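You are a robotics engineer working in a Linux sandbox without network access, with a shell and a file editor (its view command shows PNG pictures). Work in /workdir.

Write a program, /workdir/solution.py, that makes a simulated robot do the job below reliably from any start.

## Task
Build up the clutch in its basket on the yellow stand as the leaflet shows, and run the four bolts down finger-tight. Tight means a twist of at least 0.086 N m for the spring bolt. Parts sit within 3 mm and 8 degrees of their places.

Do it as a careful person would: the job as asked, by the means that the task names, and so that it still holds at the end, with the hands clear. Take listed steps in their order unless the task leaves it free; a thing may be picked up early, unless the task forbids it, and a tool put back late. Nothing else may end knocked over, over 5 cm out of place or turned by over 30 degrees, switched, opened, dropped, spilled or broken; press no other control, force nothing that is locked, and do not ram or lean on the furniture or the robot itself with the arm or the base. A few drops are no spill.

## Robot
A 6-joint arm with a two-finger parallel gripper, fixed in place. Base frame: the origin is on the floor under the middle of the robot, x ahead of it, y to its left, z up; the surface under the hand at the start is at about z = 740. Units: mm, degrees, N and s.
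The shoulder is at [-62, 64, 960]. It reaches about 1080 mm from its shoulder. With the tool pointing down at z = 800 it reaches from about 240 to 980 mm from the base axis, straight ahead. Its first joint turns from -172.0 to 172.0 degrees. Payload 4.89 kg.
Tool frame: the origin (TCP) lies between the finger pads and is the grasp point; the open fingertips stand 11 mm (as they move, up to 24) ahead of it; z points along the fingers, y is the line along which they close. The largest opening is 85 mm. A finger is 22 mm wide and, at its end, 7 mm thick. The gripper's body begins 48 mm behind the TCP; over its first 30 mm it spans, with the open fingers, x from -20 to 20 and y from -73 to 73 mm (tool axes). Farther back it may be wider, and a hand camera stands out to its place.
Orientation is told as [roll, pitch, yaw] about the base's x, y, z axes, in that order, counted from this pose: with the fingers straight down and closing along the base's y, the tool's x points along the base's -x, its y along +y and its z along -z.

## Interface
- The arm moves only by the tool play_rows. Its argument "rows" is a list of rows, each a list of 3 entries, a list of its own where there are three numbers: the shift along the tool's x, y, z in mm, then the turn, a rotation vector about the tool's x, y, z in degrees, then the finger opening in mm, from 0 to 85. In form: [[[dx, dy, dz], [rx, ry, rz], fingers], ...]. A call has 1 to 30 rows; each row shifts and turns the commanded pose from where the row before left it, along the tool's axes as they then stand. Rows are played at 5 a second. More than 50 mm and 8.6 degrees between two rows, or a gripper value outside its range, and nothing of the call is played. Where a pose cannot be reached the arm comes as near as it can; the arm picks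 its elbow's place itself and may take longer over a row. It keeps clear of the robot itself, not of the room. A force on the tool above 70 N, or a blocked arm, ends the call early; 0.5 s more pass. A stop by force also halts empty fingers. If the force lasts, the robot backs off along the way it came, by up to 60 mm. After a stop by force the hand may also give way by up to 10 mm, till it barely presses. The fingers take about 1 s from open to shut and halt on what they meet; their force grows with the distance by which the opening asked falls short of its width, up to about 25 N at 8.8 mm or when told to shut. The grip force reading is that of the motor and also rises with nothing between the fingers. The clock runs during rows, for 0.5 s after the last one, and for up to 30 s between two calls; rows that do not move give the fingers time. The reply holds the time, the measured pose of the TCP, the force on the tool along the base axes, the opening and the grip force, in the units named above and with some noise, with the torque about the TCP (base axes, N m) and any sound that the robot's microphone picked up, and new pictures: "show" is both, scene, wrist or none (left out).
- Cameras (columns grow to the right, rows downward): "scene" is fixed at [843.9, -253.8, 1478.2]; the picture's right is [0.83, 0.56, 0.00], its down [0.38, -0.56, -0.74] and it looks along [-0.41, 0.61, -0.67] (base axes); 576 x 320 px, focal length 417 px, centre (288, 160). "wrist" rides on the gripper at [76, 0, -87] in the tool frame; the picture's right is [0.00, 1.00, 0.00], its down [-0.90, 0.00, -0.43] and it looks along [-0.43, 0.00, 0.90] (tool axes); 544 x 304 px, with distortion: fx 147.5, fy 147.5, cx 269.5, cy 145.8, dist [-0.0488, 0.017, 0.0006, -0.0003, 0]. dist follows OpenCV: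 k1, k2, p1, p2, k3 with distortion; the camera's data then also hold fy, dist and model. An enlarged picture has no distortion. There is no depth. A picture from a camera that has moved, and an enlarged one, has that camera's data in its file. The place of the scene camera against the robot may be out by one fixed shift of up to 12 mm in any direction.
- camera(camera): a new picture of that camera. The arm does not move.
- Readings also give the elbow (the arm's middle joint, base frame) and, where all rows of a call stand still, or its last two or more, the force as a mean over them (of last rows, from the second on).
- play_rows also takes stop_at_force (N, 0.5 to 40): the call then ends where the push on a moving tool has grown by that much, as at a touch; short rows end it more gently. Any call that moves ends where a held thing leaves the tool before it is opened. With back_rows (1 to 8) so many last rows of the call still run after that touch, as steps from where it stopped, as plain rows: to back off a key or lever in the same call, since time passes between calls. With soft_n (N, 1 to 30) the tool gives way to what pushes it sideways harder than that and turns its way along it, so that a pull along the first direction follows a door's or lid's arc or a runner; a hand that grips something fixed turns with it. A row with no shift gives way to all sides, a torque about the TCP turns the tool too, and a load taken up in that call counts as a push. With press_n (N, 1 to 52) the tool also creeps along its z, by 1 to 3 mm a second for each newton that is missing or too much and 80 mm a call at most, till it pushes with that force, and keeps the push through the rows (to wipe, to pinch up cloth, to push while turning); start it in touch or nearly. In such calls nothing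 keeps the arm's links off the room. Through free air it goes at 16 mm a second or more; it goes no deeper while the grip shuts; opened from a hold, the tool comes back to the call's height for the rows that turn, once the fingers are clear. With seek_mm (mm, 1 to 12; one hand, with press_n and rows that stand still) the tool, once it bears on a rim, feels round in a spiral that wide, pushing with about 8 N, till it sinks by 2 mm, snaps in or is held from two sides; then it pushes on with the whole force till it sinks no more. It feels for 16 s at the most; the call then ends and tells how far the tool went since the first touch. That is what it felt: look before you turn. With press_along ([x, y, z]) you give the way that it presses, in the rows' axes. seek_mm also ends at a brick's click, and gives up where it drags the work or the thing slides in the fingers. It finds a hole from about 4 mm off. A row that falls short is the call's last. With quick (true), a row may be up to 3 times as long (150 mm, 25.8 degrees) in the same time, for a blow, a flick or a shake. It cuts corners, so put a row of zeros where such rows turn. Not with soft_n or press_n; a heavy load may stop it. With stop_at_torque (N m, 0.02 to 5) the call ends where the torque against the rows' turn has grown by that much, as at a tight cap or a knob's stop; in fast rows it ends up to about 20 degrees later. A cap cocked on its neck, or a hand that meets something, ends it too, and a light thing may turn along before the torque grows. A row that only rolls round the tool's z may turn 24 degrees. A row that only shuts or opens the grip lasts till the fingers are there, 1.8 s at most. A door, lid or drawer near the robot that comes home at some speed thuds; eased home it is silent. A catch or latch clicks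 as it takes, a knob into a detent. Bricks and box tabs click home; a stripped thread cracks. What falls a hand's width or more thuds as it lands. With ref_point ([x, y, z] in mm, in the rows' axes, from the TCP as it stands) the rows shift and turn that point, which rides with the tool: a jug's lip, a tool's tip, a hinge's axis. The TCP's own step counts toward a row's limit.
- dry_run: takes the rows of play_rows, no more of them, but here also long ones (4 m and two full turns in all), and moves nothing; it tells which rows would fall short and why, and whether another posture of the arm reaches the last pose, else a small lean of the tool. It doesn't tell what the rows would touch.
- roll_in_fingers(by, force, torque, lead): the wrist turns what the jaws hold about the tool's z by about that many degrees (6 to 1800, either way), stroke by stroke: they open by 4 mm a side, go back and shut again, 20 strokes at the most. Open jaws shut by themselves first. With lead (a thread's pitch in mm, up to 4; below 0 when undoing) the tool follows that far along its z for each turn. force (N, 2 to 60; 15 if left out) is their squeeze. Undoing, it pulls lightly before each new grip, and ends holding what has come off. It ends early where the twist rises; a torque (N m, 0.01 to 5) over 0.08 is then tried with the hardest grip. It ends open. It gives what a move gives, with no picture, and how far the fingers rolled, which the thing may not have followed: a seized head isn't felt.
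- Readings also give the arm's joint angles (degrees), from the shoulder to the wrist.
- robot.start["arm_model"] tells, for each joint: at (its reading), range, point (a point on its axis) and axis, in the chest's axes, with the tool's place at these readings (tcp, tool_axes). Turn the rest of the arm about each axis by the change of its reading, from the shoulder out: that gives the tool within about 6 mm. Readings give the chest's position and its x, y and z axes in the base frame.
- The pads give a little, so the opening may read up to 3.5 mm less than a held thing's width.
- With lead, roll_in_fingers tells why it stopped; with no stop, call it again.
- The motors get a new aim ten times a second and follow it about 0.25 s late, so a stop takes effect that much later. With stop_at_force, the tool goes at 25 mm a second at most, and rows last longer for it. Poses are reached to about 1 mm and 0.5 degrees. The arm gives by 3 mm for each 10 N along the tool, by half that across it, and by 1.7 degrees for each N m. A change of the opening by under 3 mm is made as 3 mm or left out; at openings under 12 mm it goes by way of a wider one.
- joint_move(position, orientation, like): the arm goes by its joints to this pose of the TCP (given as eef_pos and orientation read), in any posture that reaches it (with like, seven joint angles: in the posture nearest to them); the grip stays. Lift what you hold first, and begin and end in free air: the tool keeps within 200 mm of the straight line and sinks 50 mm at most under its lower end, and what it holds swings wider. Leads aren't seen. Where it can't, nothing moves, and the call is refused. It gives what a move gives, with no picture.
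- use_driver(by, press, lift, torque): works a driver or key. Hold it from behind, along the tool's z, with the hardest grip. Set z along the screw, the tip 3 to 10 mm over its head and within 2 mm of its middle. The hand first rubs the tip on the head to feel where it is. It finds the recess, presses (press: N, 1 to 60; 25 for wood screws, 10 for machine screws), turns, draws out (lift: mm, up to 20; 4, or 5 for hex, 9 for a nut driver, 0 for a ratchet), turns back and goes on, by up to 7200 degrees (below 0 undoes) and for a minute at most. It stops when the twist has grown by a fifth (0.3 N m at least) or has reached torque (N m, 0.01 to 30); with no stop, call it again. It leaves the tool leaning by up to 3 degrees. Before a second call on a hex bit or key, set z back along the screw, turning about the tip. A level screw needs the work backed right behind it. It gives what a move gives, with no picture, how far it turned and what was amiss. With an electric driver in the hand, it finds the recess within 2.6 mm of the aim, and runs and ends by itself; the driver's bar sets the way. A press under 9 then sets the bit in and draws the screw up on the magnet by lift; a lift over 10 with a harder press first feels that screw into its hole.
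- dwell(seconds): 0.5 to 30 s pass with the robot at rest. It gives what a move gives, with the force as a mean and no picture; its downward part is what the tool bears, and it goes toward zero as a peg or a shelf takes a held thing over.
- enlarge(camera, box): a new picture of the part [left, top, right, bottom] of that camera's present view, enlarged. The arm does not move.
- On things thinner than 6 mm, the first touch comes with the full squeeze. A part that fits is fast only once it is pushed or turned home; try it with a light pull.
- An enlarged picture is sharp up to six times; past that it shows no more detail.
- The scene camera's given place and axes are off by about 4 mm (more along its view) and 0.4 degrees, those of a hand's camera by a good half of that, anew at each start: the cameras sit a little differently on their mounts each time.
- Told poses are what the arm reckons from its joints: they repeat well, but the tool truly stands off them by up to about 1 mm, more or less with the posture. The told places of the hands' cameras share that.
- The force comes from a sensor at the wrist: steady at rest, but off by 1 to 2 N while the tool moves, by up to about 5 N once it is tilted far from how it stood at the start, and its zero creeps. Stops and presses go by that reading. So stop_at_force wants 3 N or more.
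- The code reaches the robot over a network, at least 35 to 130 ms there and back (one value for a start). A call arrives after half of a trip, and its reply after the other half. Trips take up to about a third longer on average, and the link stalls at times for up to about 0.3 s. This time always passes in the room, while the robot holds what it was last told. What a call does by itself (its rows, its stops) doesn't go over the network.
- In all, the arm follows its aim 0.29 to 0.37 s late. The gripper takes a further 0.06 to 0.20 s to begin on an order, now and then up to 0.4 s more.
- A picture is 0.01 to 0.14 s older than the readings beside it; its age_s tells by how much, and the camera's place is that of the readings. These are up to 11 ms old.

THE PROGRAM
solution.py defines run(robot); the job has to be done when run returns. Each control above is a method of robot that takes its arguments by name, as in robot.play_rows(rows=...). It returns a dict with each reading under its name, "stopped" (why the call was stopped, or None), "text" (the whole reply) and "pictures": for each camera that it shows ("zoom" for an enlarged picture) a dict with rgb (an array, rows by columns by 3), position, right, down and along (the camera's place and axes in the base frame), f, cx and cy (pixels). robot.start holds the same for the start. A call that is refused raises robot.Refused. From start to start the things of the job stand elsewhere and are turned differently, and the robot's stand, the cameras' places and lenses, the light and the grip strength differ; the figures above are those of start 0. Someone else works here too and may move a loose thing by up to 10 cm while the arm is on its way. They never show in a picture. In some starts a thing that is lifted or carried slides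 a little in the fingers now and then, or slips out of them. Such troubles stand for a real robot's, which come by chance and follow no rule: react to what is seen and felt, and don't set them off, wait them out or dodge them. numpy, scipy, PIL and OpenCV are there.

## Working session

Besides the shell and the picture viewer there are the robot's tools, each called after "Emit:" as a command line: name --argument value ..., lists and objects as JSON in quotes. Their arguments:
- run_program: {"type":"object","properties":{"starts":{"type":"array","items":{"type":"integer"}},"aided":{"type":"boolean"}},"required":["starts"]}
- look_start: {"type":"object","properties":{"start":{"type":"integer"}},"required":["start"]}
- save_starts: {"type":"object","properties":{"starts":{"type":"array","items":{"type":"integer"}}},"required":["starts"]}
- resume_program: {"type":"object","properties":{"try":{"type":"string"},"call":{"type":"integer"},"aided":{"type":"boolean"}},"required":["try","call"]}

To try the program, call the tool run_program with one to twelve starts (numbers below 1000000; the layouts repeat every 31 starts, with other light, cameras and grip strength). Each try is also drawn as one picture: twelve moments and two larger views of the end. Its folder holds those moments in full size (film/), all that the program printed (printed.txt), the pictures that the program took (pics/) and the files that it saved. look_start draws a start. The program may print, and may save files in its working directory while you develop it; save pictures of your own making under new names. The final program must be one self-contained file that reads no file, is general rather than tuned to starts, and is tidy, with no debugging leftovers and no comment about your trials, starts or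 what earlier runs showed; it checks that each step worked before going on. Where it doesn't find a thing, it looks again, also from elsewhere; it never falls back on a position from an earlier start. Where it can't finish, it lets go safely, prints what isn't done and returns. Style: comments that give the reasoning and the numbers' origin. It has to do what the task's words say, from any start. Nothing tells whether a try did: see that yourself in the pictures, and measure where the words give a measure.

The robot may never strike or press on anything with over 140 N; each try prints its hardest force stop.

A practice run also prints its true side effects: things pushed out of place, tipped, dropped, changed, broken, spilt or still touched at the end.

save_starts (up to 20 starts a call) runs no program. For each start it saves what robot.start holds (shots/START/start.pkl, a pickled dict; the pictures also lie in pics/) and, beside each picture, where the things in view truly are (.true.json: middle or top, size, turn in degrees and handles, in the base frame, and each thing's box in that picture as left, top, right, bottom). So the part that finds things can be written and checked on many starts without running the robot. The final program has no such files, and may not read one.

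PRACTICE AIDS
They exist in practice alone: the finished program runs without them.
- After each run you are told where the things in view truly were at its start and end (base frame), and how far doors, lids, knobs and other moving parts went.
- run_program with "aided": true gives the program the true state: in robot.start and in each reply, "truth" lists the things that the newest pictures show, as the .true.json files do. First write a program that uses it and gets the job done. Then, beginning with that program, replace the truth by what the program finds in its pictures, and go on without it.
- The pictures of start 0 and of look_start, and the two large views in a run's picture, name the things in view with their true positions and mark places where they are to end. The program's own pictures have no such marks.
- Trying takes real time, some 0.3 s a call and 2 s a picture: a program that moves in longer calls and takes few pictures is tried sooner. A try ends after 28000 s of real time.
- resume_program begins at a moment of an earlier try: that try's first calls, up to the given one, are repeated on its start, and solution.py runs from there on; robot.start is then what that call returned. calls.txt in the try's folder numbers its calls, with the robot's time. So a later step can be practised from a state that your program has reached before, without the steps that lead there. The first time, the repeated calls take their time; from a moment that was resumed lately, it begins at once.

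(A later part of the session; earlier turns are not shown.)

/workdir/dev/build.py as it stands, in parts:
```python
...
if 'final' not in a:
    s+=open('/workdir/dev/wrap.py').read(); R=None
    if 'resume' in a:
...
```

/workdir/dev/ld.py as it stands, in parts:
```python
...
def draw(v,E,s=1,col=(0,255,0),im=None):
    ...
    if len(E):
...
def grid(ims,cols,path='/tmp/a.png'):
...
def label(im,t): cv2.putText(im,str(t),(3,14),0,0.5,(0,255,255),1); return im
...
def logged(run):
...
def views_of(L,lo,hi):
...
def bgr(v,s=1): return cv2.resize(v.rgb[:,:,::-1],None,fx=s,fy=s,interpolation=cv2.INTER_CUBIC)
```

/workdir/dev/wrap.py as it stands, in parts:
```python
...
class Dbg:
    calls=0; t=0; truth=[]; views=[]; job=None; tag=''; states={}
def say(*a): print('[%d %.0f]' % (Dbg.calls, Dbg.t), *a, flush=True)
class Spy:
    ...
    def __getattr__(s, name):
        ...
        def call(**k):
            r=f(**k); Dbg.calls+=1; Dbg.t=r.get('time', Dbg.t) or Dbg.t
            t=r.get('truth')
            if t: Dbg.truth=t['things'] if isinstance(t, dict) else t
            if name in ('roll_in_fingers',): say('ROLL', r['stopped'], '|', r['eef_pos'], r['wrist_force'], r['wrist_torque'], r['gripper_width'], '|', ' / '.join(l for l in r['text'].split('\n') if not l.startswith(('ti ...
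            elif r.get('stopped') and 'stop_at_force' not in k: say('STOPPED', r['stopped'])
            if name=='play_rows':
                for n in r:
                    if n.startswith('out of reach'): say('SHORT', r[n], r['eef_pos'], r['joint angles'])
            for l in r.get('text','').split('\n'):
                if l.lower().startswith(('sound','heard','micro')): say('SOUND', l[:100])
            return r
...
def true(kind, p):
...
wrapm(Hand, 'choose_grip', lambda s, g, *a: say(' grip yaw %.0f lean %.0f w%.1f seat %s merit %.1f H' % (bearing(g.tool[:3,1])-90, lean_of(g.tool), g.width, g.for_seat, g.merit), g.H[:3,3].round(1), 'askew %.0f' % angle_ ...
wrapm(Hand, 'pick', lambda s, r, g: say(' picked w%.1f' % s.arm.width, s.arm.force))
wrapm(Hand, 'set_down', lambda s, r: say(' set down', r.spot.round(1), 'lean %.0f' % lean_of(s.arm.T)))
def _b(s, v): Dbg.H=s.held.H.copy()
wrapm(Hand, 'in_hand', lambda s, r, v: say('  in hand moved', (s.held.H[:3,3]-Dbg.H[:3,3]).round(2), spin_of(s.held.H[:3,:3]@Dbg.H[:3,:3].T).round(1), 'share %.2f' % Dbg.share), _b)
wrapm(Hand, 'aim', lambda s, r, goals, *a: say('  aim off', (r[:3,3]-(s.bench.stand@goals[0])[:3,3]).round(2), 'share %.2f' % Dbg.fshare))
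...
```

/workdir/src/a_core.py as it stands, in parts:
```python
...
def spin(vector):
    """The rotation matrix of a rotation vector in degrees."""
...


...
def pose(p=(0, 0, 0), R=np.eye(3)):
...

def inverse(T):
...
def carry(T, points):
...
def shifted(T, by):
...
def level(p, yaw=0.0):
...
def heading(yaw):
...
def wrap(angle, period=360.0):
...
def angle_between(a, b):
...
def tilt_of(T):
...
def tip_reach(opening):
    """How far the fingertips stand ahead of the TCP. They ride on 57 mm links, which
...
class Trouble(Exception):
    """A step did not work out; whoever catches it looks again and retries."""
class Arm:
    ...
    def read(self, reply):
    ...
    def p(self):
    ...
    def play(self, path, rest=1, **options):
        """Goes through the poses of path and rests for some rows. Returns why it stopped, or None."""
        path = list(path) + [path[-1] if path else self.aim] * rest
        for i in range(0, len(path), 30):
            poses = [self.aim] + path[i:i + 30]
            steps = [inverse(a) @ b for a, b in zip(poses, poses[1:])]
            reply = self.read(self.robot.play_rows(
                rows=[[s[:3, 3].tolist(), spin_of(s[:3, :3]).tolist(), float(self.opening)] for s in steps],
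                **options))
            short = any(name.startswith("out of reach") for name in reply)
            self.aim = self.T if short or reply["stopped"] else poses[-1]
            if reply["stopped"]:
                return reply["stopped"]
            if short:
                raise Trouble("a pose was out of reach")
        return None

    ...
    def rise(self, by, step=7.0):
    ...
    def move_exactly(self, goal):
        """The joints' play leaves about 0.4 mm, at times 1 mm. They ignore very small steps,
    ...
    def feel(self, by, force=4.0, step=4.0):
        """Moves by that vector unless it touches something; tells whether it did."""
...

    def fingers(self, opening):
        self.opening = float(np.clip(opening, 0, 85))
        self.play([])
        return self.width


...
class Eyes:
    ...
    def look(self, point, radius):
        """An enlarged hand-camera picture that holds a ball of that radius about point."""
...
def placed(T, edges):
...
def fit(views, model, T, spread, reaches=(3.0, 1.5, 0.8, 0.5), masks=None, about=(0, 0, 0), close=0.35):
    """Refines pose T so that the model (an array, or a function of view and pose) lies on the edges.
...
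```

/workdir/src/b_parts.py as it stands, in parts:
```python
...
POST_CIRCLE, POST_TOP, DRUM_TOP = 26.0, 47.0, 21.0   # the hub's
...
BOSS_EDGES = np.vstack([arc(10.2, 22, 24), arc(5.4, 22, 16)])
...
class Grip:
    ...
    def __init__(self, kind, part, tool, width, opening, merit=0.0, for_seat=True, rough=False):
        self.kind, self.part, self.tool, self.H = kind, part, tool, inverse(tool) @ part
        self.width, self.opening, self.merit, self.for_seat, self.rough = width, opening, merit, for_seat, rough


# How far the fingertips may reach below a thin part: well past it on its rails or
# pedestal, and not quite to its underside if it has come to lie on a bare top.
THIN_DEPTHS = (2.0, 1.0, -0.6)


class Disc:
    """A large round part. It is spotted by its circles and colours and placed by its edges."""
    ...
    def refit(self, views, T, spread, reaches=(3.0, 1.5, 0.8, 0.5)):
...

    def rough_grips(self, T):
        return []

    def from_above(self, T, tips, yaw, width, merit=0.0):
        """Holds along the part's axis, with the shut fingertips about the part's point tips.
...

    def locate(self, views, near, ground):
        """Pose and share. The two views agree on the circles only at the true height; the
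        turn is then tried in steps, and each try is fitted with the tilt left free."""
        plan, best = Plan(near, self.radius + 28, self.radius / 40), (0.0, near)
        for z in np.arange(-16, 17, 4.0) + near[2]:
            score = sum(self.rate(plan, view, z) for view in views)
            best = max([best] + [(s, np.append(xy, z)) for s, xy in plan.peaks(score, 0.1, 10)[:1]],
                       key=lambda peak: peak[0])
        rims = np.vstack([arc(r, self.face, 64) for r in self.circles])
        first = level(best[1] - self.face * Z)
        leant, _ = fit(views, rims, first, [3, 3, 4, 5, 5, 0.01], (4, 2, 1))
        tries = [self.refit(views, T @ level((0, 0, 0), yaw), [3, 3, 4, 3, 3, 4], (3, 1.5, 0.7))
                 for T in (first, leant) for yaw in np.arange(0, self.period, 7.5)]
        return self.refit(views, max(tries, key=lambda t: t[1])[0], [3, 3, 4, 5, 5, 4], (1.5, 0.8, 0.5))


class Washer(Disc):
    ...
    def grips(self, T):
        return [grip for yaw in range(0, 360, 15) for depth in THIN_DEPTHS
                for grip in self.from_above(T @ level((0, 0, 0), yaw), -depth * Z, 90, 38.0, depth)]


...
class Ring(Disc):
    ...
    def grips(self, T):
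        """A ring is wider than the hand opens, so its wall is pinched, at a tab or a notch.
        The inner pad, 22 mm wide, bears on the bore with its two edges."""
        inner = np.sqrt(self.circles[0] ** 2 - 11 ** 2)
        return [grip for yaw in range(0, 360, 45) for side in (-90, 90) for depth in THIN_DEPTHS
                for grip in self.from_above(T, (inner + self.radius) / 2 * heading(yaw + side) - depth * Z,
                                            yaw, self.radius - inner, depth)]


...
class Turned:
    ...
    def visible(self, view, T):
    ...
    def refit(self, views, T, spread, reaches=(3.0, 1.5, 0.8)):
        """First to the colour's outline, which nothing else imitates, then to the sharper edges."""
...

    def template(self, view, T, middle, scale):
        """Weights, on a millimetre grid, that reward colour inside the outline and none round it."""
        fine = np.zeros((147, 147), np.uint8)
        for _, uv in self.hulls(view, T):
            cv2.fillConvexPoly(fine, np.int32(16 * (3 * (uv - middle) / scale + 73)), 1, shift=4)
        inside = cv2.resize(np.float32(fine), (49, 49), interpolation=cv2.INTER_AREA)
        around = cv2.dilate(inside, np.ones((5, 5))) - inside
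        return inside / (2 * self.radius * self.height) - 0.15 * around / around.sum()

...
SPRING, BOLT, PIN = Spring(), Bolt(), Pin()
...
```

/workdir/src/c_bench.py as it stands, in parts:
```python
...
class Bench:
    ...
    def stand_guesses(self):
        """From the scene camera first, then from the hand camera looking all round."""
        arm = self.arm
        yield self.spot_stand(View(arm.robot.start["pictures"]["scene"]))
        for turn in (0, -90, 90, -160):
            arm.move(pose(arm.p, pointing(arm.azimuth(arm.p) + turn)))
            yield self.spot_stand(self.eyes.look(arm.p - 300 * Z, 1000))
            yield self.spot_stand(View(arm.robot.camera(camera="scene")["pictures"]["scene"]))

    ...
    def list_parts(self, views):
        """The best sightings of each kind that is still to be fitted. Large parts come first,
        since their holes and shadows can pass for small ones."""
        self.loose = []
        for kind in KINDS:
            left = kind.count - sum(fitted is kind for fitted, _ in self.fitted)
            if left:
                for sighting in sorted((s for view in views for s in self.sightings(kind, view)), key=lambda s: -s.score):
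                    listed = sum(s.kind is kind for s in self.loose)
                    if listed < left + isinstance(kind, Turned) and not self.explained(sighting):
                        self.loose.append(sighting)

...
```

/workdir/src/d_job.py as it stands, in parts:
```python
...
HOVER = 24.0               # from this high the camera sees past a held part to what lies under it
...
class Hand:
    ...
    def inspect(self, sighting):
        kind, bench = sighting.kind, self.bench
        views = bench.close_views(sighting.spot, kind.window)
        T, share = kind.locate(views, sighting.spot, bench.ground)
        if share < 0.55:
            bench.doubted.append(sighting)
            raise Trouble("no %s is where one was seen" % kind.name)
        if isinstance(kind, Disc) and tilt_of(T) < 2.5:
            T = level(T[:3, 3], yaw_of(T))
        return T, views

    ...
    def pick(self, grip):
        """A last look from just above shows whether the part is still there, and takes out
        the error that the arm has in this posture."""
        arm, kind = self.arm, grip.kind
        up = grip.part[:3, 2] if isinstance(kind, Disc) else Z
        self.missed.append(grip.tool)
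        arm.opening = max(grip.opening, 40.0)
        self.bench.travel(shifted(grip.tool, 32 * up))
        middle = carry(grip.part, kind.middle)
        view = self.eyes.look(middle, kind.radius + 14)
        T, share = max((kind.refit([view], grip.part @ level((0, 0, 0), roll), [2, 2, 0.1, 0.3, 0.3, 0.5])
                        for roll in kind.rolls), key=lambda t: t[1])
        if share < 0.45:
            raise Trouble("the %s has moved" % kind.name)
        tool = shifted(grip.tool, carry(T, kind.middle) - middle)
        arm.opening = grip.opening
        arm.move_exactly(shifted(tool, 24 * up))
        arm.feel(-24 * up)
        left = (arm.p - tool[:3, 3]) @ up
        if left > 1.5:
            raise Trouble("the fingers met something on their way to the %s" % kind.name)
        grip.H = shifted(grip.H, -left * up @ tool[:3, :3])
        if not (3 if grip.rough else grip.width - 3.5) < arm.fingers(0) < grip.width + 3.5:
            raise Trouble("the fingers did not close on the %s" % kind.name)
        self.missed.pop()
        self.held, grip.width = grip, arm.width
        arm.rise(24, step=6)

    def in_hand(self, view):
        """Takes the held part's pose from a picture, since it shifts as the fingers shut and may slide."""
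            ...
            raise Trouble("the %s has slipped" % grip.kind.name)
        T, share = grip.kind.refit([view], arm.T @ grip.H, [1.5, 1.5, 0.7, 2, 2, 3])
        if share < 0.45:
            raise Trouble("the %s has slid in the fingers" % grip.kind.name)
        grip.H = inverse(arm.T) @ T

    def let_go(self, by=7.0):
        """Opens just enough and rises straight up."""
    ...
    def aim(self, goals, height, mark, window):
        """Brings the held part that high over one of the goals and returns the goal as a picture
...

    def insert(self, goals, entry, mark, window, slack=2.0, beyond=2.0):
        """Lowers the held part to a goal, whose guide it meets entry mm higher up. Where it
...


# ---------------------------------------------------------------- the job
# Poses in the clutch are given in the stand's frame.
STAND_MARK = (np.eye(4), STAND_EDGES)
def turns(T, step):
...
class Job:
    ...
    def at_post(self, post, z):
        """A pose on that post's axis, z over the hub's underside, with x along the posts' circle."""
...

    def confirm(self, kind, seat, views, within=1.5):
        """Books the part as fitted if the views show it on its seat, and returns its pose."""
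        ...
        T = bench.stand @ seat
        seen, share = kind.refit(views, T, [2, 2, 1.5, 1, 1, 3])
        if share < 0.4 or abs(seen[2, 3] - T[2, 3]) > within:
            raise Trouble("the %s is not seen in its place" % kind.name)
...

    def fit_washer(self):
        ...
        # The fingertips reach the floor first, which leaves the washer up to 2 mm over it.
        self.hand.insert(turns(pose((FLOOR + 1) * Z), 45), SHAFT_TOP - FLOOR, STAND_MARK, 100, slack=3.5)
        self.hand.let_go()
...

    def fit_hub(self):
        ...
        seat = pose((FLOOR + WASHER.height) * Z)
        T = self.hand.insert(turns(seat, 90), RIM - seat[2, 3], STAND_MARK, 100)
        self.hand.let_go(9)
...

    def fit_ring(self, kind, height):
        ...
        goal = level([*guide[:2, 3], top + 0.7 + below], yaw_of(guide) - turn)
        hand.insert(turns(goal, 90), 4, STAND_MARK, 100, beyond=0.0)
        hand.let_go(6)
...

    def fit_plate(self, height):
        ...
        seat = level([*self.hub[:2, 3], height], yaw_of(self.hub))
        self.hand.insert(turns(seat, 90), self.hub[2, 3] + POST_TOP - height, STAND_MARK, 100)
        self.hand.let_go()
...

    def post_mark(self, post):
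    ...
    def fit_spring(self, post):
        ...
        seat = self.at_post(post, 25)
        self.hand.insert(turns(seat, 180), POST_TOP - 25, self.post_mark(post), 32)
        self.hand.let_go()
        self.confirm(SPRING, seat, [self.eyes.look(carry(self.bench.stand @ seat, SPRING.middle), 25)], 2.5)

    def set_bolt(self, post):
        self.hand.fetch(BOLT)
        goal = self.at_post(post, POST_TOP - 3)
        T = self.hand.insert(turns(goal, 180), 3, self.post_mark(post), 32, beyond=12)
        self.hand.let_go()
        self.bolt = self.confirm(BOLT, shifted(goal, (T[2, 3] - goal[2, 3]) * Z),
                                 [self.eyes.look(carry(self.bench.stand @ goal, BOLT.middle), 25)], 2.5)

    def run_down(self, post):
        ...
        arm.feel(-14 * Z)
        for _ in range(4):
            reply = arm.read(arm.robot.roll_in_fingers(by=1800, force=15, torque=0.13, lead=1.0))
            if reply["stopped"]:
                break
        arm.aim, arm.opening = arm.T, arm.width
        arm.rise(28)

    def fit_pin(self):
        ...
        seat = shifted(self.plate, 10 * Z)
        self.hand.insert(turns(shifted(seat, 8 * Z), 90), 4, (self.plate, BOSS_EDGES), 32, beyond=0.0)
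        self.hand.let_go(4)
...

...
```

View /tmp/a.png

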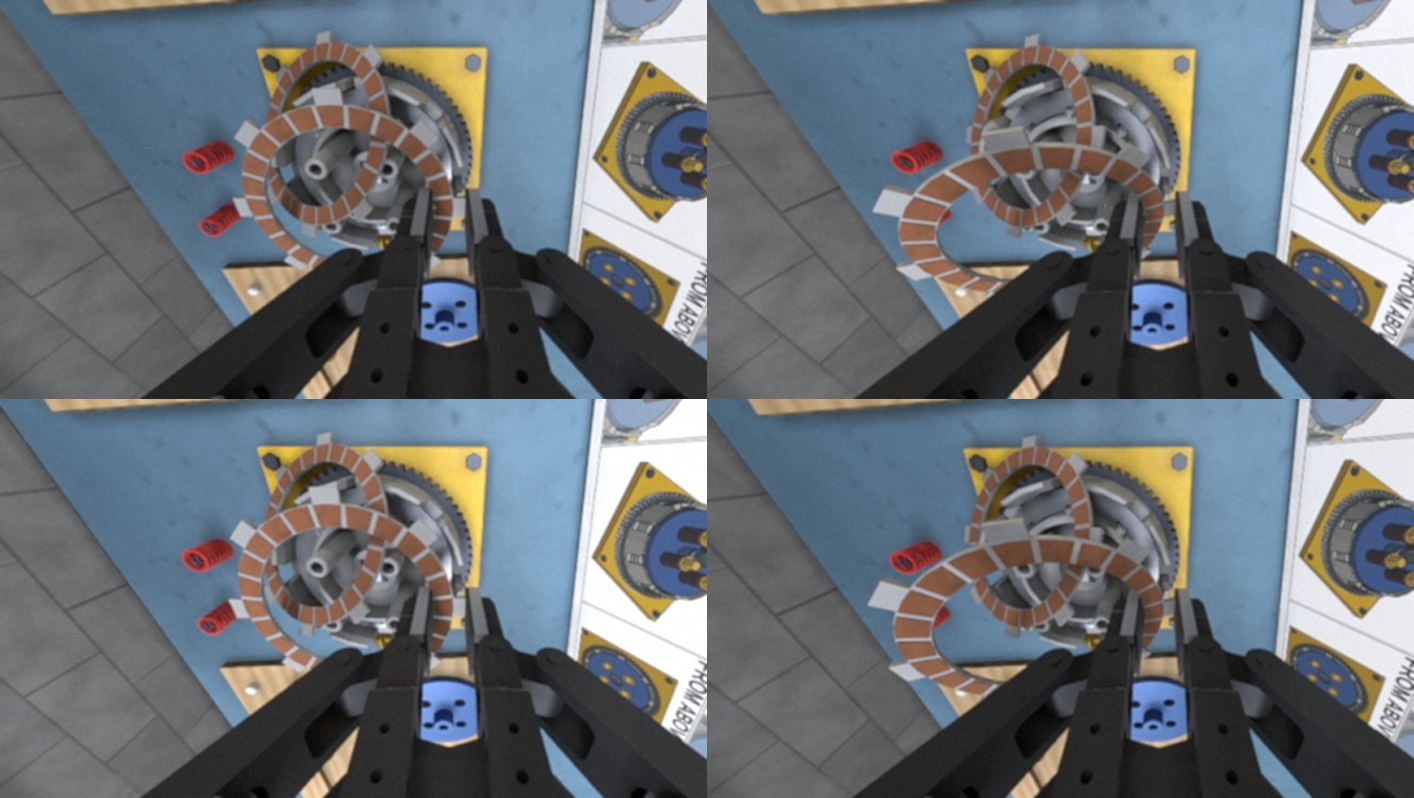

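```bash
cd /workdir; cat > /tmp/v.py <<'E'
exec(open('/workdir/dev/ld.py').read())
L=logged('015_start1'); ims=[]
for c in (587,653,702,723,778,798):
    v=views_of(L,c,c)[-1]
    ims.append(label(bgr(v,1.5)[:,180:640].copy(),c))
grid(ims,3)
E
python3 /tmp/v.py
```

```text
(no output)
```

View /tmp/a.png

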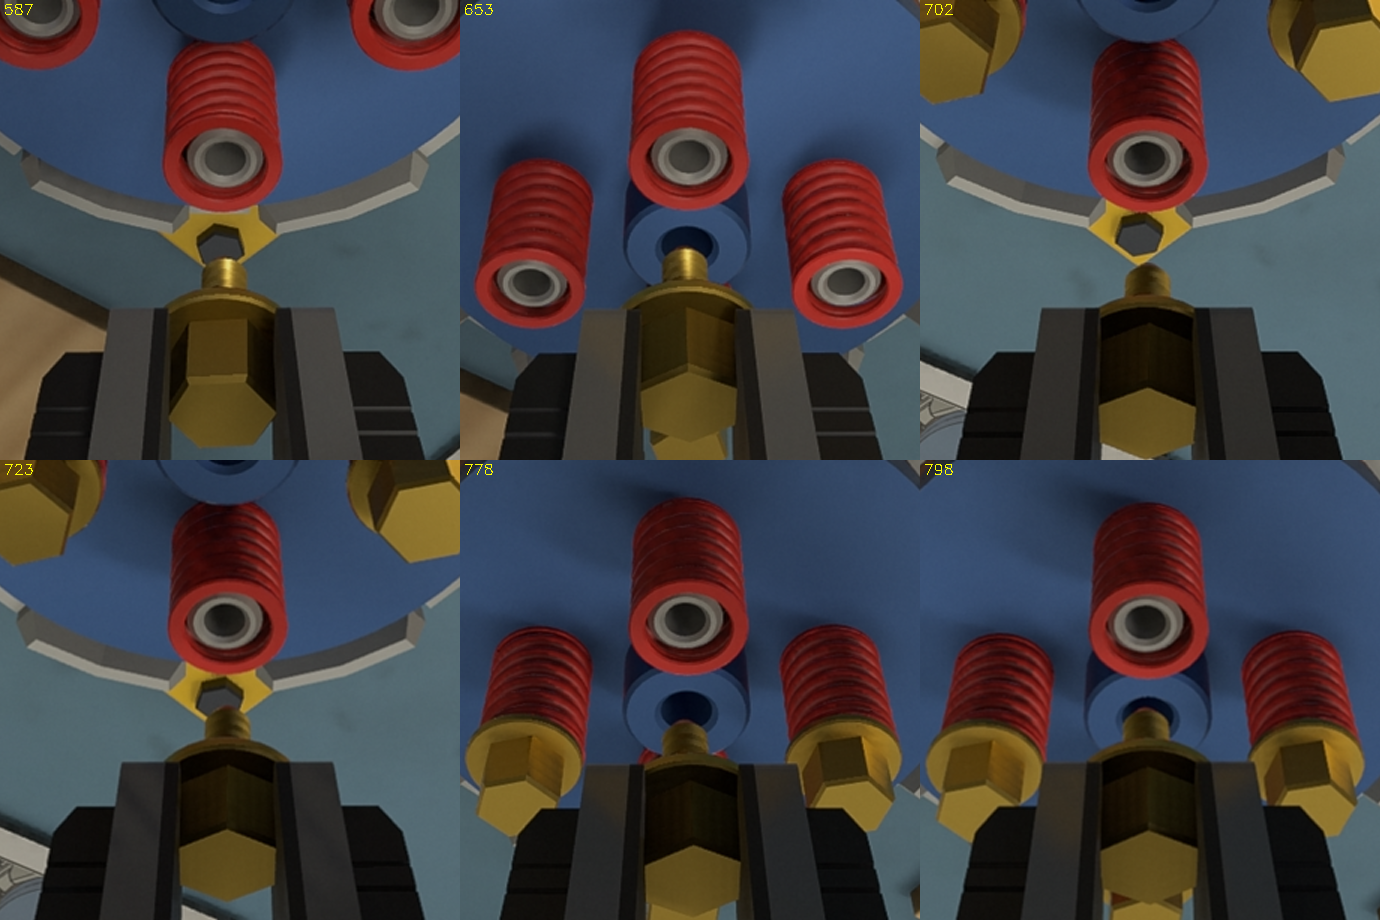

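```bash
cd /workdir; cat > /tmp/v.py <<'E'
exec(open('/workdir/dev/ld.py').read())
L=logged('015_start1'); ims=[]
for c,x,ask in ((587,4.0,11),(653,4.6,13),(702,4.5,13),(723,4.2,12),(778,4.2,12),(798,3.7,10)):
    v=views_of(L,c,c)[-1]
    ax=np.array([-np.sin(np.radians(ask)),0,-np.cos(np.radians(ask))])
    H=pose([x,0,42.7],np.array([Y,np.cross(ax,Y),ax]).T)
    out=[]
    for roll in (0,15,30,45):
        T0=v.hand@H@level((0,0,0),roll)
        T,s=BOLT.refit([v],T0,[1.5,1.5,.7,2,2,3])
        T2,s2=fit([v],BOLT.visible,T0,[1.5,1.5,.7,2,2,3],(3,1.5,.8,.5),about=BOLT.middle)
        out.append((s2,T2)); print(c,roll,'%.2f'%s,(inverse(v.hand)@T)[:3,3],'%.2f'%s2,(inverse(v.hand)@T2)[:3,3], '%.1f'%tilt_of(T2))
    s2,T2=max(out,key=lambda t:t[0])
    im=draw(v,placed(T2,BOLT.visible(v,T2)),2)[250:,390:700]
    m=cv2.resize(np.uint8(255*v.hue['gold']),None,fx=2,fy=2)[250:,390:700]
    ims+= [im,m]
grid(ims,6)
E
python3 /tmp/v.py
```

```text
587 0 0.87 [ 3.21  0.31 42.2 ] 0.77 [ 3.24  0.24 42.15] 1.8
587 15 0.80 [ 2.87  0.35 42.69] 0.72 [ 2.98  0.33 42.59] 1.2
587 30 0.92 [ 2.76  0.33 42.59] 0.83 [ 2.88  0.32 42.5 ] 1.3
587 45 0.93 [ 2.72  0.48 42.64] 0.82 [ 2.79  0.24 42.7 ] 1.1
653 0 0.78 [ 4.34 -0.3  42.51] 0.81 [ 4.34 -0.3  42.43] 0.8
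653 15 0.79 [ 4.98 -0.4  42.38] 0.76 [ 4.85 -0.38 42.44] 0.9
653 30 0.79 [ 5.1  -0.46 42.16] 0.77 [ 5.11 -0.45 42.12] 1.6
653 45 0.76 [ 5.05 -0.38 42.51] 0.75 [ 5.08 -0.39 42.31] 1.5
702 0 0.26 [ 3.72  0.16 42.53] 0.34 [ 3.97  0.31 42.71] 1.0
702 15 0.59 [ 2.17  0.18 42.44] 0.33 [ 3.66  0.21 42.82] 1.3
702 30 0.81 [ 2.08  0.16 42.55] 0.35 [ 4.46  0.32 42.6 ] 0.5
702 45 0.87 [ 2.09  0.16 42.49] 0.33 [ 3.84  0.14 42.67] 1.0
723 0 0.97 [ 3.   -0.03 42.77] 0.88 [ 3.68  0.04 42.49] 1.2
723 15 0.90 [ 3.61  0.16 42.68] 0.79 [ 3.68  0.15 42.59] 1.2
723 30 0.73 [ 3.66  0.03 42.5 ] 0.60 [ 3.75  0.03 42.34] 1.2
723 45 0.85 [ 3.46  0.02 42.76] 0.73 [ 3.64  0.04 42.62] 1.0
778 0 0.31 [ 4.05 -0.77 42.69] 0.36 [ 4.39  0.04 42.56] 0.9
778 15 0.23 [ 4.2  -0.59 42.58] 0.34 [ 4.02 -0.35 42.65] 0.3
778 30 0.26 [ 3.7  -0.64 42.69] 0.28 [ 3.93  0.27 42.59] 0.6
778 45 0.54 [ 2.12 -0.81 42.35] 0.31 [ 3.71 -0.17 42.66] 0.7
798 0 0.72 [ 2.97 -0.13 42.6 ] 0.88 [ 2.38 -0.09 42.53] 0.3
798 15 0.71 [ 3.04 -0.26 42.25] 0.73 [ 3.06 -0.1  42.29] 1.4
798 30 0.72 [ 3.66 -0.29 42.24] 0.65 [ 3.24 -0.1  42.37] 2.1
798 45 0.80 [ 3.66 -0.27 42.07] 0.69 [ 3.19 -0.2  42.15] 1.6
```

View /tmp/a.png

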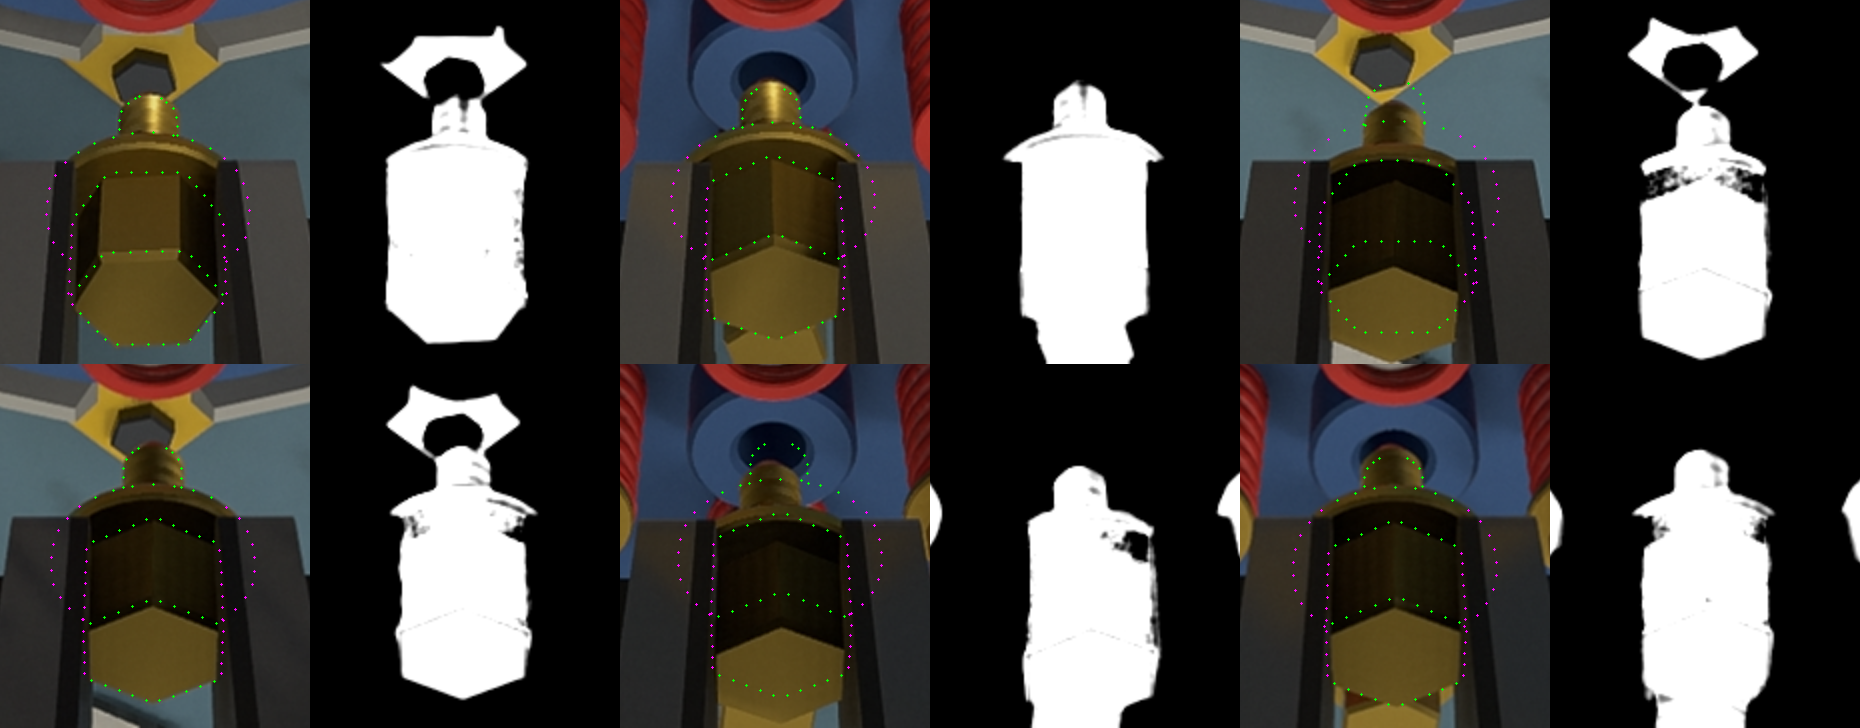

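```bash
cd /workdir; cat > solution.py <<'E'
def run(robot):
    print(robot.start['text'][:600])
    r=robot.play_rows(rows=[[[0,0,3],[0,0,0],0]]*4+[[[0,0,0],[0,0,0],0]], stop_at_force=4)
    print({k:v for k,v in r.items() if k not in ('text','pictures','truth')})
    r=robot.play_rows(rows=[[[0,0,-3],[0,0,0],0]]*4+[[[0,0,0],[0,0,0],0]])
    print({k:v for k,v in r.items() if k not in ('text','pictures','truth')})
E
```

```text
(no output)
```

Emit:
resume_program --try "015_start3" --call 186

```text
start 3: the program ran to its end; ended at 382 s after 2 calls; force stops 1, the hardest at 70 N; side effects: cl friction0 is still touched; picture: runs/016_start3/film.png
truly, at the start (base frame, mm): clutch basket middle [23.0, 633.0, 766.0], turned 42.0 degrees; thrust washer middle [-129.0, 423.0, 758.0], turned 45.0 degrees; clutch hub middle [30.0, 405.0, 772.0], turned -14.0 degrees; friction plate middle [-129.0, 317.0, 758.0], turned 45.0 degrees; steel plate middle [348.0, 793.0, 758.0], turned 45.0 degrees; friction plate middle [-235.0, 423.0, 758.0], turned 45.0 degrees; steel plate middle [242.0, 899.0, 758.0], turned 45.0 degrees; friction plate middle [-129.0, 529.0, 758.0], turned 45.0 degrees; pressure plate middle [136.0, 793.0, 760.0], turned 45.0 degrees; lifter pin middle [242.0, 687.0, 762.0], turned 45.0 degrees; clutch spring middle [170.0, 963.0, 748.0], turned 41.0 degrees; clutch spring middle [115.0, 532.0, 752.0], turned 91.0 degrees; clutch spring middle [171.0, 561.0, 752.0], turned -66.0 degrees; clutch spring middle [324.0, 700.0, 761.0], turned 0.0 degrees; spring bolt middle [284.0, 734.0, 759.0], turned -47.0 degrees; spring bolt middle [383.0, 870.0, 750.0], turned -62.0 degrees
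truly, at the end (base frame, mm): clutch basket middle [23.0, 633.0, 766.0], turned 42.0 degrees; clutch hub middle [23.0, 633.0, 791.0], turned 42.0 degrees; friction plate middle [23.0, 637.0, 824.0], turned -45.0 degrees; steel plate middle [23.0, 633.0, 776.0], turned -48.0 degrees; friction plate middle [22.0, 593.0, 790.0], turned -41.0 degrees; steel plate middle [242.0, 899.0, 758.0], turned 45.0 degrees; friction plate middle [23.0, 634.0, 773.0], turned -49.0 degrees; pressure plate middle [136.0, 793.0, 760.0], turned 45.0 degrees; lifter pin middle [242.0, 687.0, 762.0], turned 45.0 degrees; clutch spring middle [170.0, 963.0, 748.0], turned 41.0 degrees; clutch spring middle [115.0, 532.0, 752.0], turned 91.0 degrees; clutch spring middle [171.0, 561.0, 752.0], turned -66.0 degrees; clutch spring middle [324.0, 700.0, 761.0], turned 0.0 degrees; spring bolt middle [284.0, 734.0, 759.0], turned -47.0 degrees; spring bolt middle [383.0, 870.0, 750.0], turned -62.0 degrees; spring bolt middle [95.0, 687.0, 750.0], turned -157.0 degrees
time: 378.8
eef_pos: [-11.2, 671.2, 828.8]
orientation: [0.4, 0.2, 41.2]
wrist_force: [-0.3, 0.5, 2.9]
wrist_torque: [-0.21, 0.07, 0.01]
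gripper_width: 17.2
grasp_force: 28.5
joint angles: [84.5, 35.6, 0.0, 91.3, 126.9, 89.6, 43.3]
elbow: [77.0, 247.0, 1305.9]
joints allow a turn about the tool's z of: [130.0, -210.0]
chest position: [-0.0, -0.0, 960.1]
chest axes: [[1.0, 0.0, 0.0], [0.0, 1.0, 0.0001], [0.0, -0.0001, 1.0]]
stops so far: 1, the hardest at 70 N
{'stopped': None, 'time': 380.4, 'eef_pos': [-11.7, 671.0, 816.8], 'orientation': [0.4, 0.2, 41.2], 'wrist_force': [-0.9, 0.7, 3.7], 'wrist_torque': [-0.3, 0.1, -0.03], 'gripper_width': 17.2, 'grasp_force': 28.8, 'joint angles': [84.5, 36.5, 0.0, 91.7, 128.4, 89.6, 43.3], 'elbow': [76.9, 251.8, 1301.9], "joints allow a turn about the tool's z of": [130.0, -210.0], 'chest position': [-0.0, -0.1, 960.1], 'chest axes': [[1.0, 0.0, 0.0], [0.0, 1.0, 0.0001], [0.0, -0.0001, 1.0]], 'stops so far': '1, the hardest at 70 N'}
{'stopped': None, 'time': 382.2, 'eef_pos': [-11.4, 670.7, 828.1], 'orientation': [0.5, 0.0, 41.3], 'wrist_force': [0.0, 0.3, -0.3], 'wrist_torque': [-0.03, 0.0, 0.03], 'gripper_width': 17.2, 'grasp_force': 28.7, 'joint angles': [84.5, 35.5, 0.0, 91.6, 127.4, 89.6, 43.2], 'elbow': [76.8, 245.9, 1305.9], "joints allow a turn about the tool's z of": [130.0, -210.0], 'chest position': [-0.0, -0.0, 960.1], 'chest axes': [[1.0, 0.0, 0.0], [0.0, 1.0, 0.0], [0.0, 0.0, 1.0]], 'stops so far': '1, the hardest at 70 N'}
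```

```bash
cd /workdir; grep -h "survey" runs/015_start*/printed.txt | sed -E 's/(thru|hub|fric|stee|pres)\([^)]*\) //g' | cut -c1-330
```

```text
[30 54] survey spri(642,313 0.90) spri(463,494 0.89) spri(470,260 0.78) spri(674,173 0.76) bolt(609,311 0.90) bolt(659,261 0.82) bolt(590,257 0.76) bolt(523,270 0.60) bolt(-43,484 0.47) lift(668,220 0.68) lift(524,283 0.46) leaflet
[231 475] survey spri(469,260 0.93) spri(677,172 0.87) spri(460,483 0.79) spri(639,315 0.69) bolt(656,264 0.97) bolt(607,313 0.90) bolt(526,268 0.78) bolt(592,256 0.65) bolt(338,309 0.32) lift(665,220 0.88) lift(676,183 0.49) leaflet
[30 54] survey spri(855,427 0.93) spri(596,400 0.93) spri(443,316 0.87) spri(402,331 0.87) bolt(687,372 0.90) bolt(548,335 0.87) bolt(633,352 0.84) bolt(678,484 0.82) bolt(-92,555 0.39) lift(600,283 0.73) lift(803,351 0.54) leaflet
[189 372] survey spri(849,425 0.96) spri(444,318 0.92) spri(400,328 0.86) spri(601,398 0.78) bolt(687,372 0.91) bolt(678,484 0.90) bolt(635,352 0.90) bolt(549,335 0.88) bolt(-2,605 0.41) lift(605,283 0.77) lift(711,348 0.58) leaflet
[259 509] survey spri(595,393 0.88) spri(401,332 0.83) spri(852,430 0.82) spri(443,322 0.81) bolt(686,372 0.86) bolt(680,486 0.85) bolt(549,334 0.75) bolt(635,352 0.74) bolt(-135,704 0.30) lift(604,286 0.64) lift(615,358 0.35) leaflet
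[297 586] survey spri(850,424 0.95) spri(445,318 0.91) spri(400,328 0.87) spri(598,399 0.61) bolt(634,352 0.92) bolt(549,334 0.91) bolt(687,371 0.88) bolt(679,484 0.83) bolt(-26,581 0.79) lift(603,281 0.90) lift(455,593 0.59) leaflet
[854 2259] survey lift(960,373 0.39) lift(607,363 0.36) leaflet
[30 54] survey spri(384,361 0.86) spri(532,282 0.84) spri(664,325 0.81) spri(624,277 0.80) bolt(541,405 0.92) bolt(610,409 0.89) bolt(609,310 0.83) bolt(658,360 0.83) lift(666,288 0.69) lift(969,342 0.49) leaflet
[244 467] survey spri(624,277 0.89) spri(660,329 0.86) spri(535,277 0.82) spri(388,358 0.67) bolt(655,363 0.96) bolt(607,313 0.96) bolt(607,412 0.84) bolt(541,405 0.83) bolt(333,524 0.33) lift(663,289 0.85) lift(527,403 0.50) leaflet
[560 1631] survey lift(615,329 0.70) lift(560,361 0.28) leaflet
[30 53] survey spri(171,558 0.91) spri(323,700 0.86) spri(168,961 0.83) spri(111,530 0.82) bolt(386,722 0.77) bolt(287,734 0.77) bolt(97,683 0.57) bolt(381,871 0.54) lift(246,686 0.80) lift(554,874 0.40) leaflet
```

```bash
cd /workdir; cp -r src dev/src_bak2; python3 - <<'E'
def sub(p,*pairs):
    s=open(p).read()
    for a,b in pairs:
        assert s.count(a)==1,(p,a,s.count(a))
        s=s.replace(a,b)
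    open(p,'w').write(s)
sub('src/a_core.py',
('''            if reply["stopped"]:
                return reply["stopped"]
''','''            if "left the tool" in (reply["stopped"] or ""):
                raise Trouble("the part slipped out of the fingers")
            if reply["stopped"]:
                return reply["stopped"]
'''),
('''    def fingers(self, opening):''','''    def seek(self, width):
        """Presses down lightly and feels round in a spiral that wide, till what is held sinks in."""
        self.play([], rest=2, press_n=8, seek_mm=width, press_along=(-self.T[2, :3]).tolist())
        self.aim = self.T

    def fingers(self, opening):'''))
sub('src/b_parts.py',
('''        self.width, self.opening, self.merit, self.for_seat, self.rough = width, opening, merit, for_seat, rough
''','''        self.width, self.opening, self.merit, self.for_seat, self.rough = width, opening, merit, for_seat, rough
        self.beyond = 0.0      # how much deeper the fingers may go, to find the top that the part lies on
'''),
('''# How far the fingertips may reach below a thin part: well past it on its rails or
# pedestal, and not quite to its underside if it has come to lie on a bare top.
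THIN_DEPTHS = (2.0, 1.0, -0.6)


''',''),
('''    def rough_grips(self, T):
        return []
''','''    def snap(self, views, T, spread):
        return self.refit(views, T, spread, (2.0, 1.0, 0.5))

    def rough_grips(self, T):
        return []
'''),
('''    def locate(self, views, near, ground):
        """Pose and share. The two''','''    def thin_grips(self, T, point, yaw, width):
        """On its rails or pedestal the fingertips reach well below a thin part. If it has come
        to lie on a bare top, they go down till they touch that."""
        grips = self.from_above(T, point + 0.6 * Z, yaw, width, -4.0)
        for grip in grips:
            grip.beyond = 2.5
        return grips + [grip for depth in (2, 1) for grip in self.from_above(T, point - depth * Z, yaw, width, depth)]

    def locate(self, views, near, ground):
        """Pose and share. The two'''),
('''        return [grip for yaw in range(0, 360, 15) for depth in THIN_DEPTHS
                for grip in self.from_above(T @ level((0, 0, 0), yaw), -depth * Z, 90, 38.0, depth)]''',
'''        return [grip for yaw in range(0, 360, 15) for grip in self.thin_grips(T @ level((0, 0, 0), yaw), 0 * Z, 90, 38.0)]'''),
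('''        return [grip for yaw in range(0, 360, 45) for side in (-90, 90) for depth in THIN_DEPTHS
                for grip in self.from_above(T, (inner + self.radius) / 2 * heading(yaw + side) - depth * Z,
                                            yaw, self.radius - inner, depth)]''',
'''        return [grip for yaw in range(0, 360, 45) for side in (-90, 90) for grip in self.thin_grips(
            T, (inner + self.radius) / 2 * heading(yaw + side), yaw, self.radius - inner)]'''),
('''    def template(self, view, T, middle, scale):''','''    def snap(self, views, T, spread):
        """From close by. The sharp edges alone are better where more of its colour lies behind it."""
        if not len(self.creases):
            return self.refit(views, T, spread, (2.0, 1.0, 0.6))
        return fit(views, self.visible, T, spread, (1.5, 0.8, 0.5), about=self.middle)

    def template(self, view, T, middle, scale):'''))
sub('src/c_bench.py',
("if listed < left + isinstance(kind, Turned) and not","if listed < left and not"))
sub('src/d_job.py',
("        if share < 0.55:\n            bench.doubted","        if share < 0.6:\n            bench.doubted"),
('''        arm.feel(-24 * up)
        left = (arm.p - tool[:3, 3]) @ up
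        if left > 1.5:''','''        touched = arm.feel(((tool[:3, 3] - arm.p) @ up - grip.beyond) * up)
        left = (arm.p - tool[:3, 3]) @ up
        if touched and left > 1.5:'''),
('''        T, share = grip.kind.refit([view], arm.T @ grip.H, [1.5, 1.5, 0.7, 2, 2, 3])
        if share < 0.45:
            raise Trouble("the %s has slid in the fingers" % grip.kind.name)
        grip.H = inverse(arm.T) @ T
''','''        pads, fits = pose((tip_reach(grip.width) - 4) * Z), []
        for swings in ((0,), (-7, 7, -14, 14, -22, 22)):
            for turn, shift, roll in product(swings, (0, -1.5, 1.5, -3, 3, -5, 5), grip.kind.rolls):
                slid = pads @ pose(shift * X, spin(turn * Y)) @ inverse(pads) @ grip.H @ level((0, 0, 0), roll)
                T, share = grip.kind.snap([view], arm.T @ slid, [1.5, 1.5, 0.7, 1.5, 1.5, 8])
                fits.append((share - 0.01 * abs(shift) - 0.004 * abs(turn), T))
            share, T = max(fits, key=lambda t: t[0])
            if share > 0.68:
                break
        if share < 0.45:
            raise Trouble("the %s has slid in the fingers" % grip.kind.name)
        before, grip.H = grip.H, inverse(arm.T) @ T
        if angle_between(before[:3, 2], grip.H[:3, 2]) > 6:
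            raise Trouble("the %s has swung in the fingers" % grip.kind.name)
        self.share = share
'''))
s=open('src/d_job.py').read()
a=s.index("    def insert(self, goals"); b=s.index("# ---------------------------------------------------------------- the job")
s=s[:a]+'''    def insert(self, goals, entry, mark, window, slack=4.0, beyond=4.0, seek=0.0):
        """Lowers the held part to a goal, whose guide it meets entry mm higher up. Where it
        stops over slack mm short, it feels round for the guide, up to seek mm to the sides.
        Returns the part's pose in the stand's frame."""
        arm, grip = self.arm, self.held
        for _ in range(2):
            tool = self.aim(goals, entry + HOVER, mark, window) @ inverse(grip.H)
            arm.move_exactly(shifted(tool, (entry + 8) * Z))
            arm.feel((tool[2, 3] - beyond - arm.p[2]) * Z, step=3.0)
            if seek and arm.p[2] - tool[2, 3] > slack:
                arm.seek(seek)
            if arm.p[2] - tool[2, 3] <= slack and arm.width > grip.width - 3.5:
                return inverse(self.bench.stand) @ arm.T @ grip.H
            arm.rise(tool[2, 3] + entry + 8 - arm.p[2], step=5)
        raise Trouble("the %s does not go on" % grip.kind.name)


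'''+s[b:]
open('src/d_job.py','w').write(s)
sub('src/d_job.py',
("STAND_MARK, 100, slack=3.5)","STAND_MARK, 100)"),
("RIM - seat[2, 3], STAND_MARK, 100)","RIM - seat[2, 3], STAND_MARK, 100, seek=3)"),
("hand.insert(turns(goal, 90), 4, STAND_MARK, 100, beyond=0.0)","hand.insert(turns(goal, 90), 4, STAND_MARK, 100, slack=2.5, beyond=0.0)"),
("POST_TOP - height, STAND_MARK, 100)","POST_TOP - height, STAND_MARK, 100, seek=3)"),
("POST_TOP - 25, self.post_mark(post), 32)","POST_TOP - 25, self.post_mark(post), 32, slack=6, seek=3)"),
('''        goal = self.at_post(post, POST_TOP - 3)
        T = self.hand.insert(turns(goal, 180), 3, self.post_mark(post), 32, beyond=12)
        self.hand.let_go()
        self.bolt = self.confirm(BOLT, shifted(goal, (T[2, 3] - goal[2, 3]) * Z),
                                 [self.eyes.look(carry(self.bench.stand @ goal, BOLT.middle), 25)], 2.5)
''','''        goal = self.at_post(post, POST_TOP - 6)
        self.hand.insert(turns(goal, 180), 6, self.post_mark(post), 32, slack=3, seek=3)
        self.hand.let_go()
        self.bolt = self.confirm(BOLT, goal, [self.eyes.look(carry(self.bench.stand @ goal, BOLT.middle), 25)])
'''),
('''        for _ in range(4):
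            reply = arm.read(arm.robot.roll_in_fingers(by=1800, force=15, torque=0.13, lead=1.0))
            if reply["stopped"]:
                break
        arm.aim, arm.opening = arm.T, arm.width
        arm.rise(28)
''','''        for _ in range(7):
            reply = arm.read(arm.robot.roll_in_fingers(by=1800, force=15, torque=0.13, lead=1.0))
            if "rose to the torque" in (reply["stopped"] or ""):
                break
        arm.aim, arm.opening = arm.T, arm.width
        arm.rise(28)
'''),
("(self.plate, BOSS_EDGES), 32, beyond=0.0)","(self.plate, BOSS_EDGES), 32, slack=2.5, beyond=0.0, seek=3)"),
("def confirm(self, kind, seat, views, within=1.5):","def confirm(self, kind, seat, views, within=3.0):"),
("SPRING.middle), 25)], 2.5)","SPRING.middle), 25)])"),
("        seen, share = kind.refit(views, T, [2, 2, 1.5, 1, 1, 3])\n","        seen, share = max((kind.refit(views, T @ level((0, 0, 0), roll), [2, 2, 1.5, 1, 1, 6]) for roll in kind.rolls),\n                          key=lambda t: t[1])\n"),
('''        arm = self.arm
        if self.held and arm.width < 1.5:
''','''        arm = self.arm
        arm.play([], rest=3)
        if self.held and arm.width < 1.5:
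'''))
sub('dev/wrap.py',
("            elif r.get('stopped') and 'stop_at_force' not in k: say('STOPPED', r['stopped'])\n",
"""            elif 'seek_mm' in k: say('SEEK', r['stopped'], r['eef_pos'], r['wrist_force'], '|', ' / '.join(l for l in r['text'].split('\\n') if not l.startswith(('time','eef','orient','wrist','grip','grasp','joint','elbow','chest','truth','stop','mean')))[:300])
            elif r.get('stopped') and ('stop_at_force' not in k or 'left the' in r['stopped']): say('STOPPED', r['stopped'][:60], r['eef_pos'], 'of', len(k.get('rows', ())), 'since pick %.1f' % (Dbg.t-Dbg.tp))
            if r.get('stops so far') != Dbg.stops: Dbg.stops=r.get('stops so far') or Dbg.stops; r.get('stops so far') and say('STOPS', Dbg.stops, r['stopped'])
"""),
("tag=''; states={}","tag=''; states={}; stops=None; tp=0"),
("say(' picked w%.1f' % s.arm.width, s.arm.force))","(setattr(Dbg, 'tp', Dbg.t), say(' picked w%.1f' % s.arm.width)))"),
("'share %.2f' % Dbg.share), _b)","'share %.2f' % s.share, 'at', carry(s.arm.T@s.held.H, s.held.kind.height/2*Z).round(1), true(s.held.kind, s.arm.p)), _b)"),
("TRIES=3","TRIES=5"))
E
python3 dev/build.py
```

```text
93107
```

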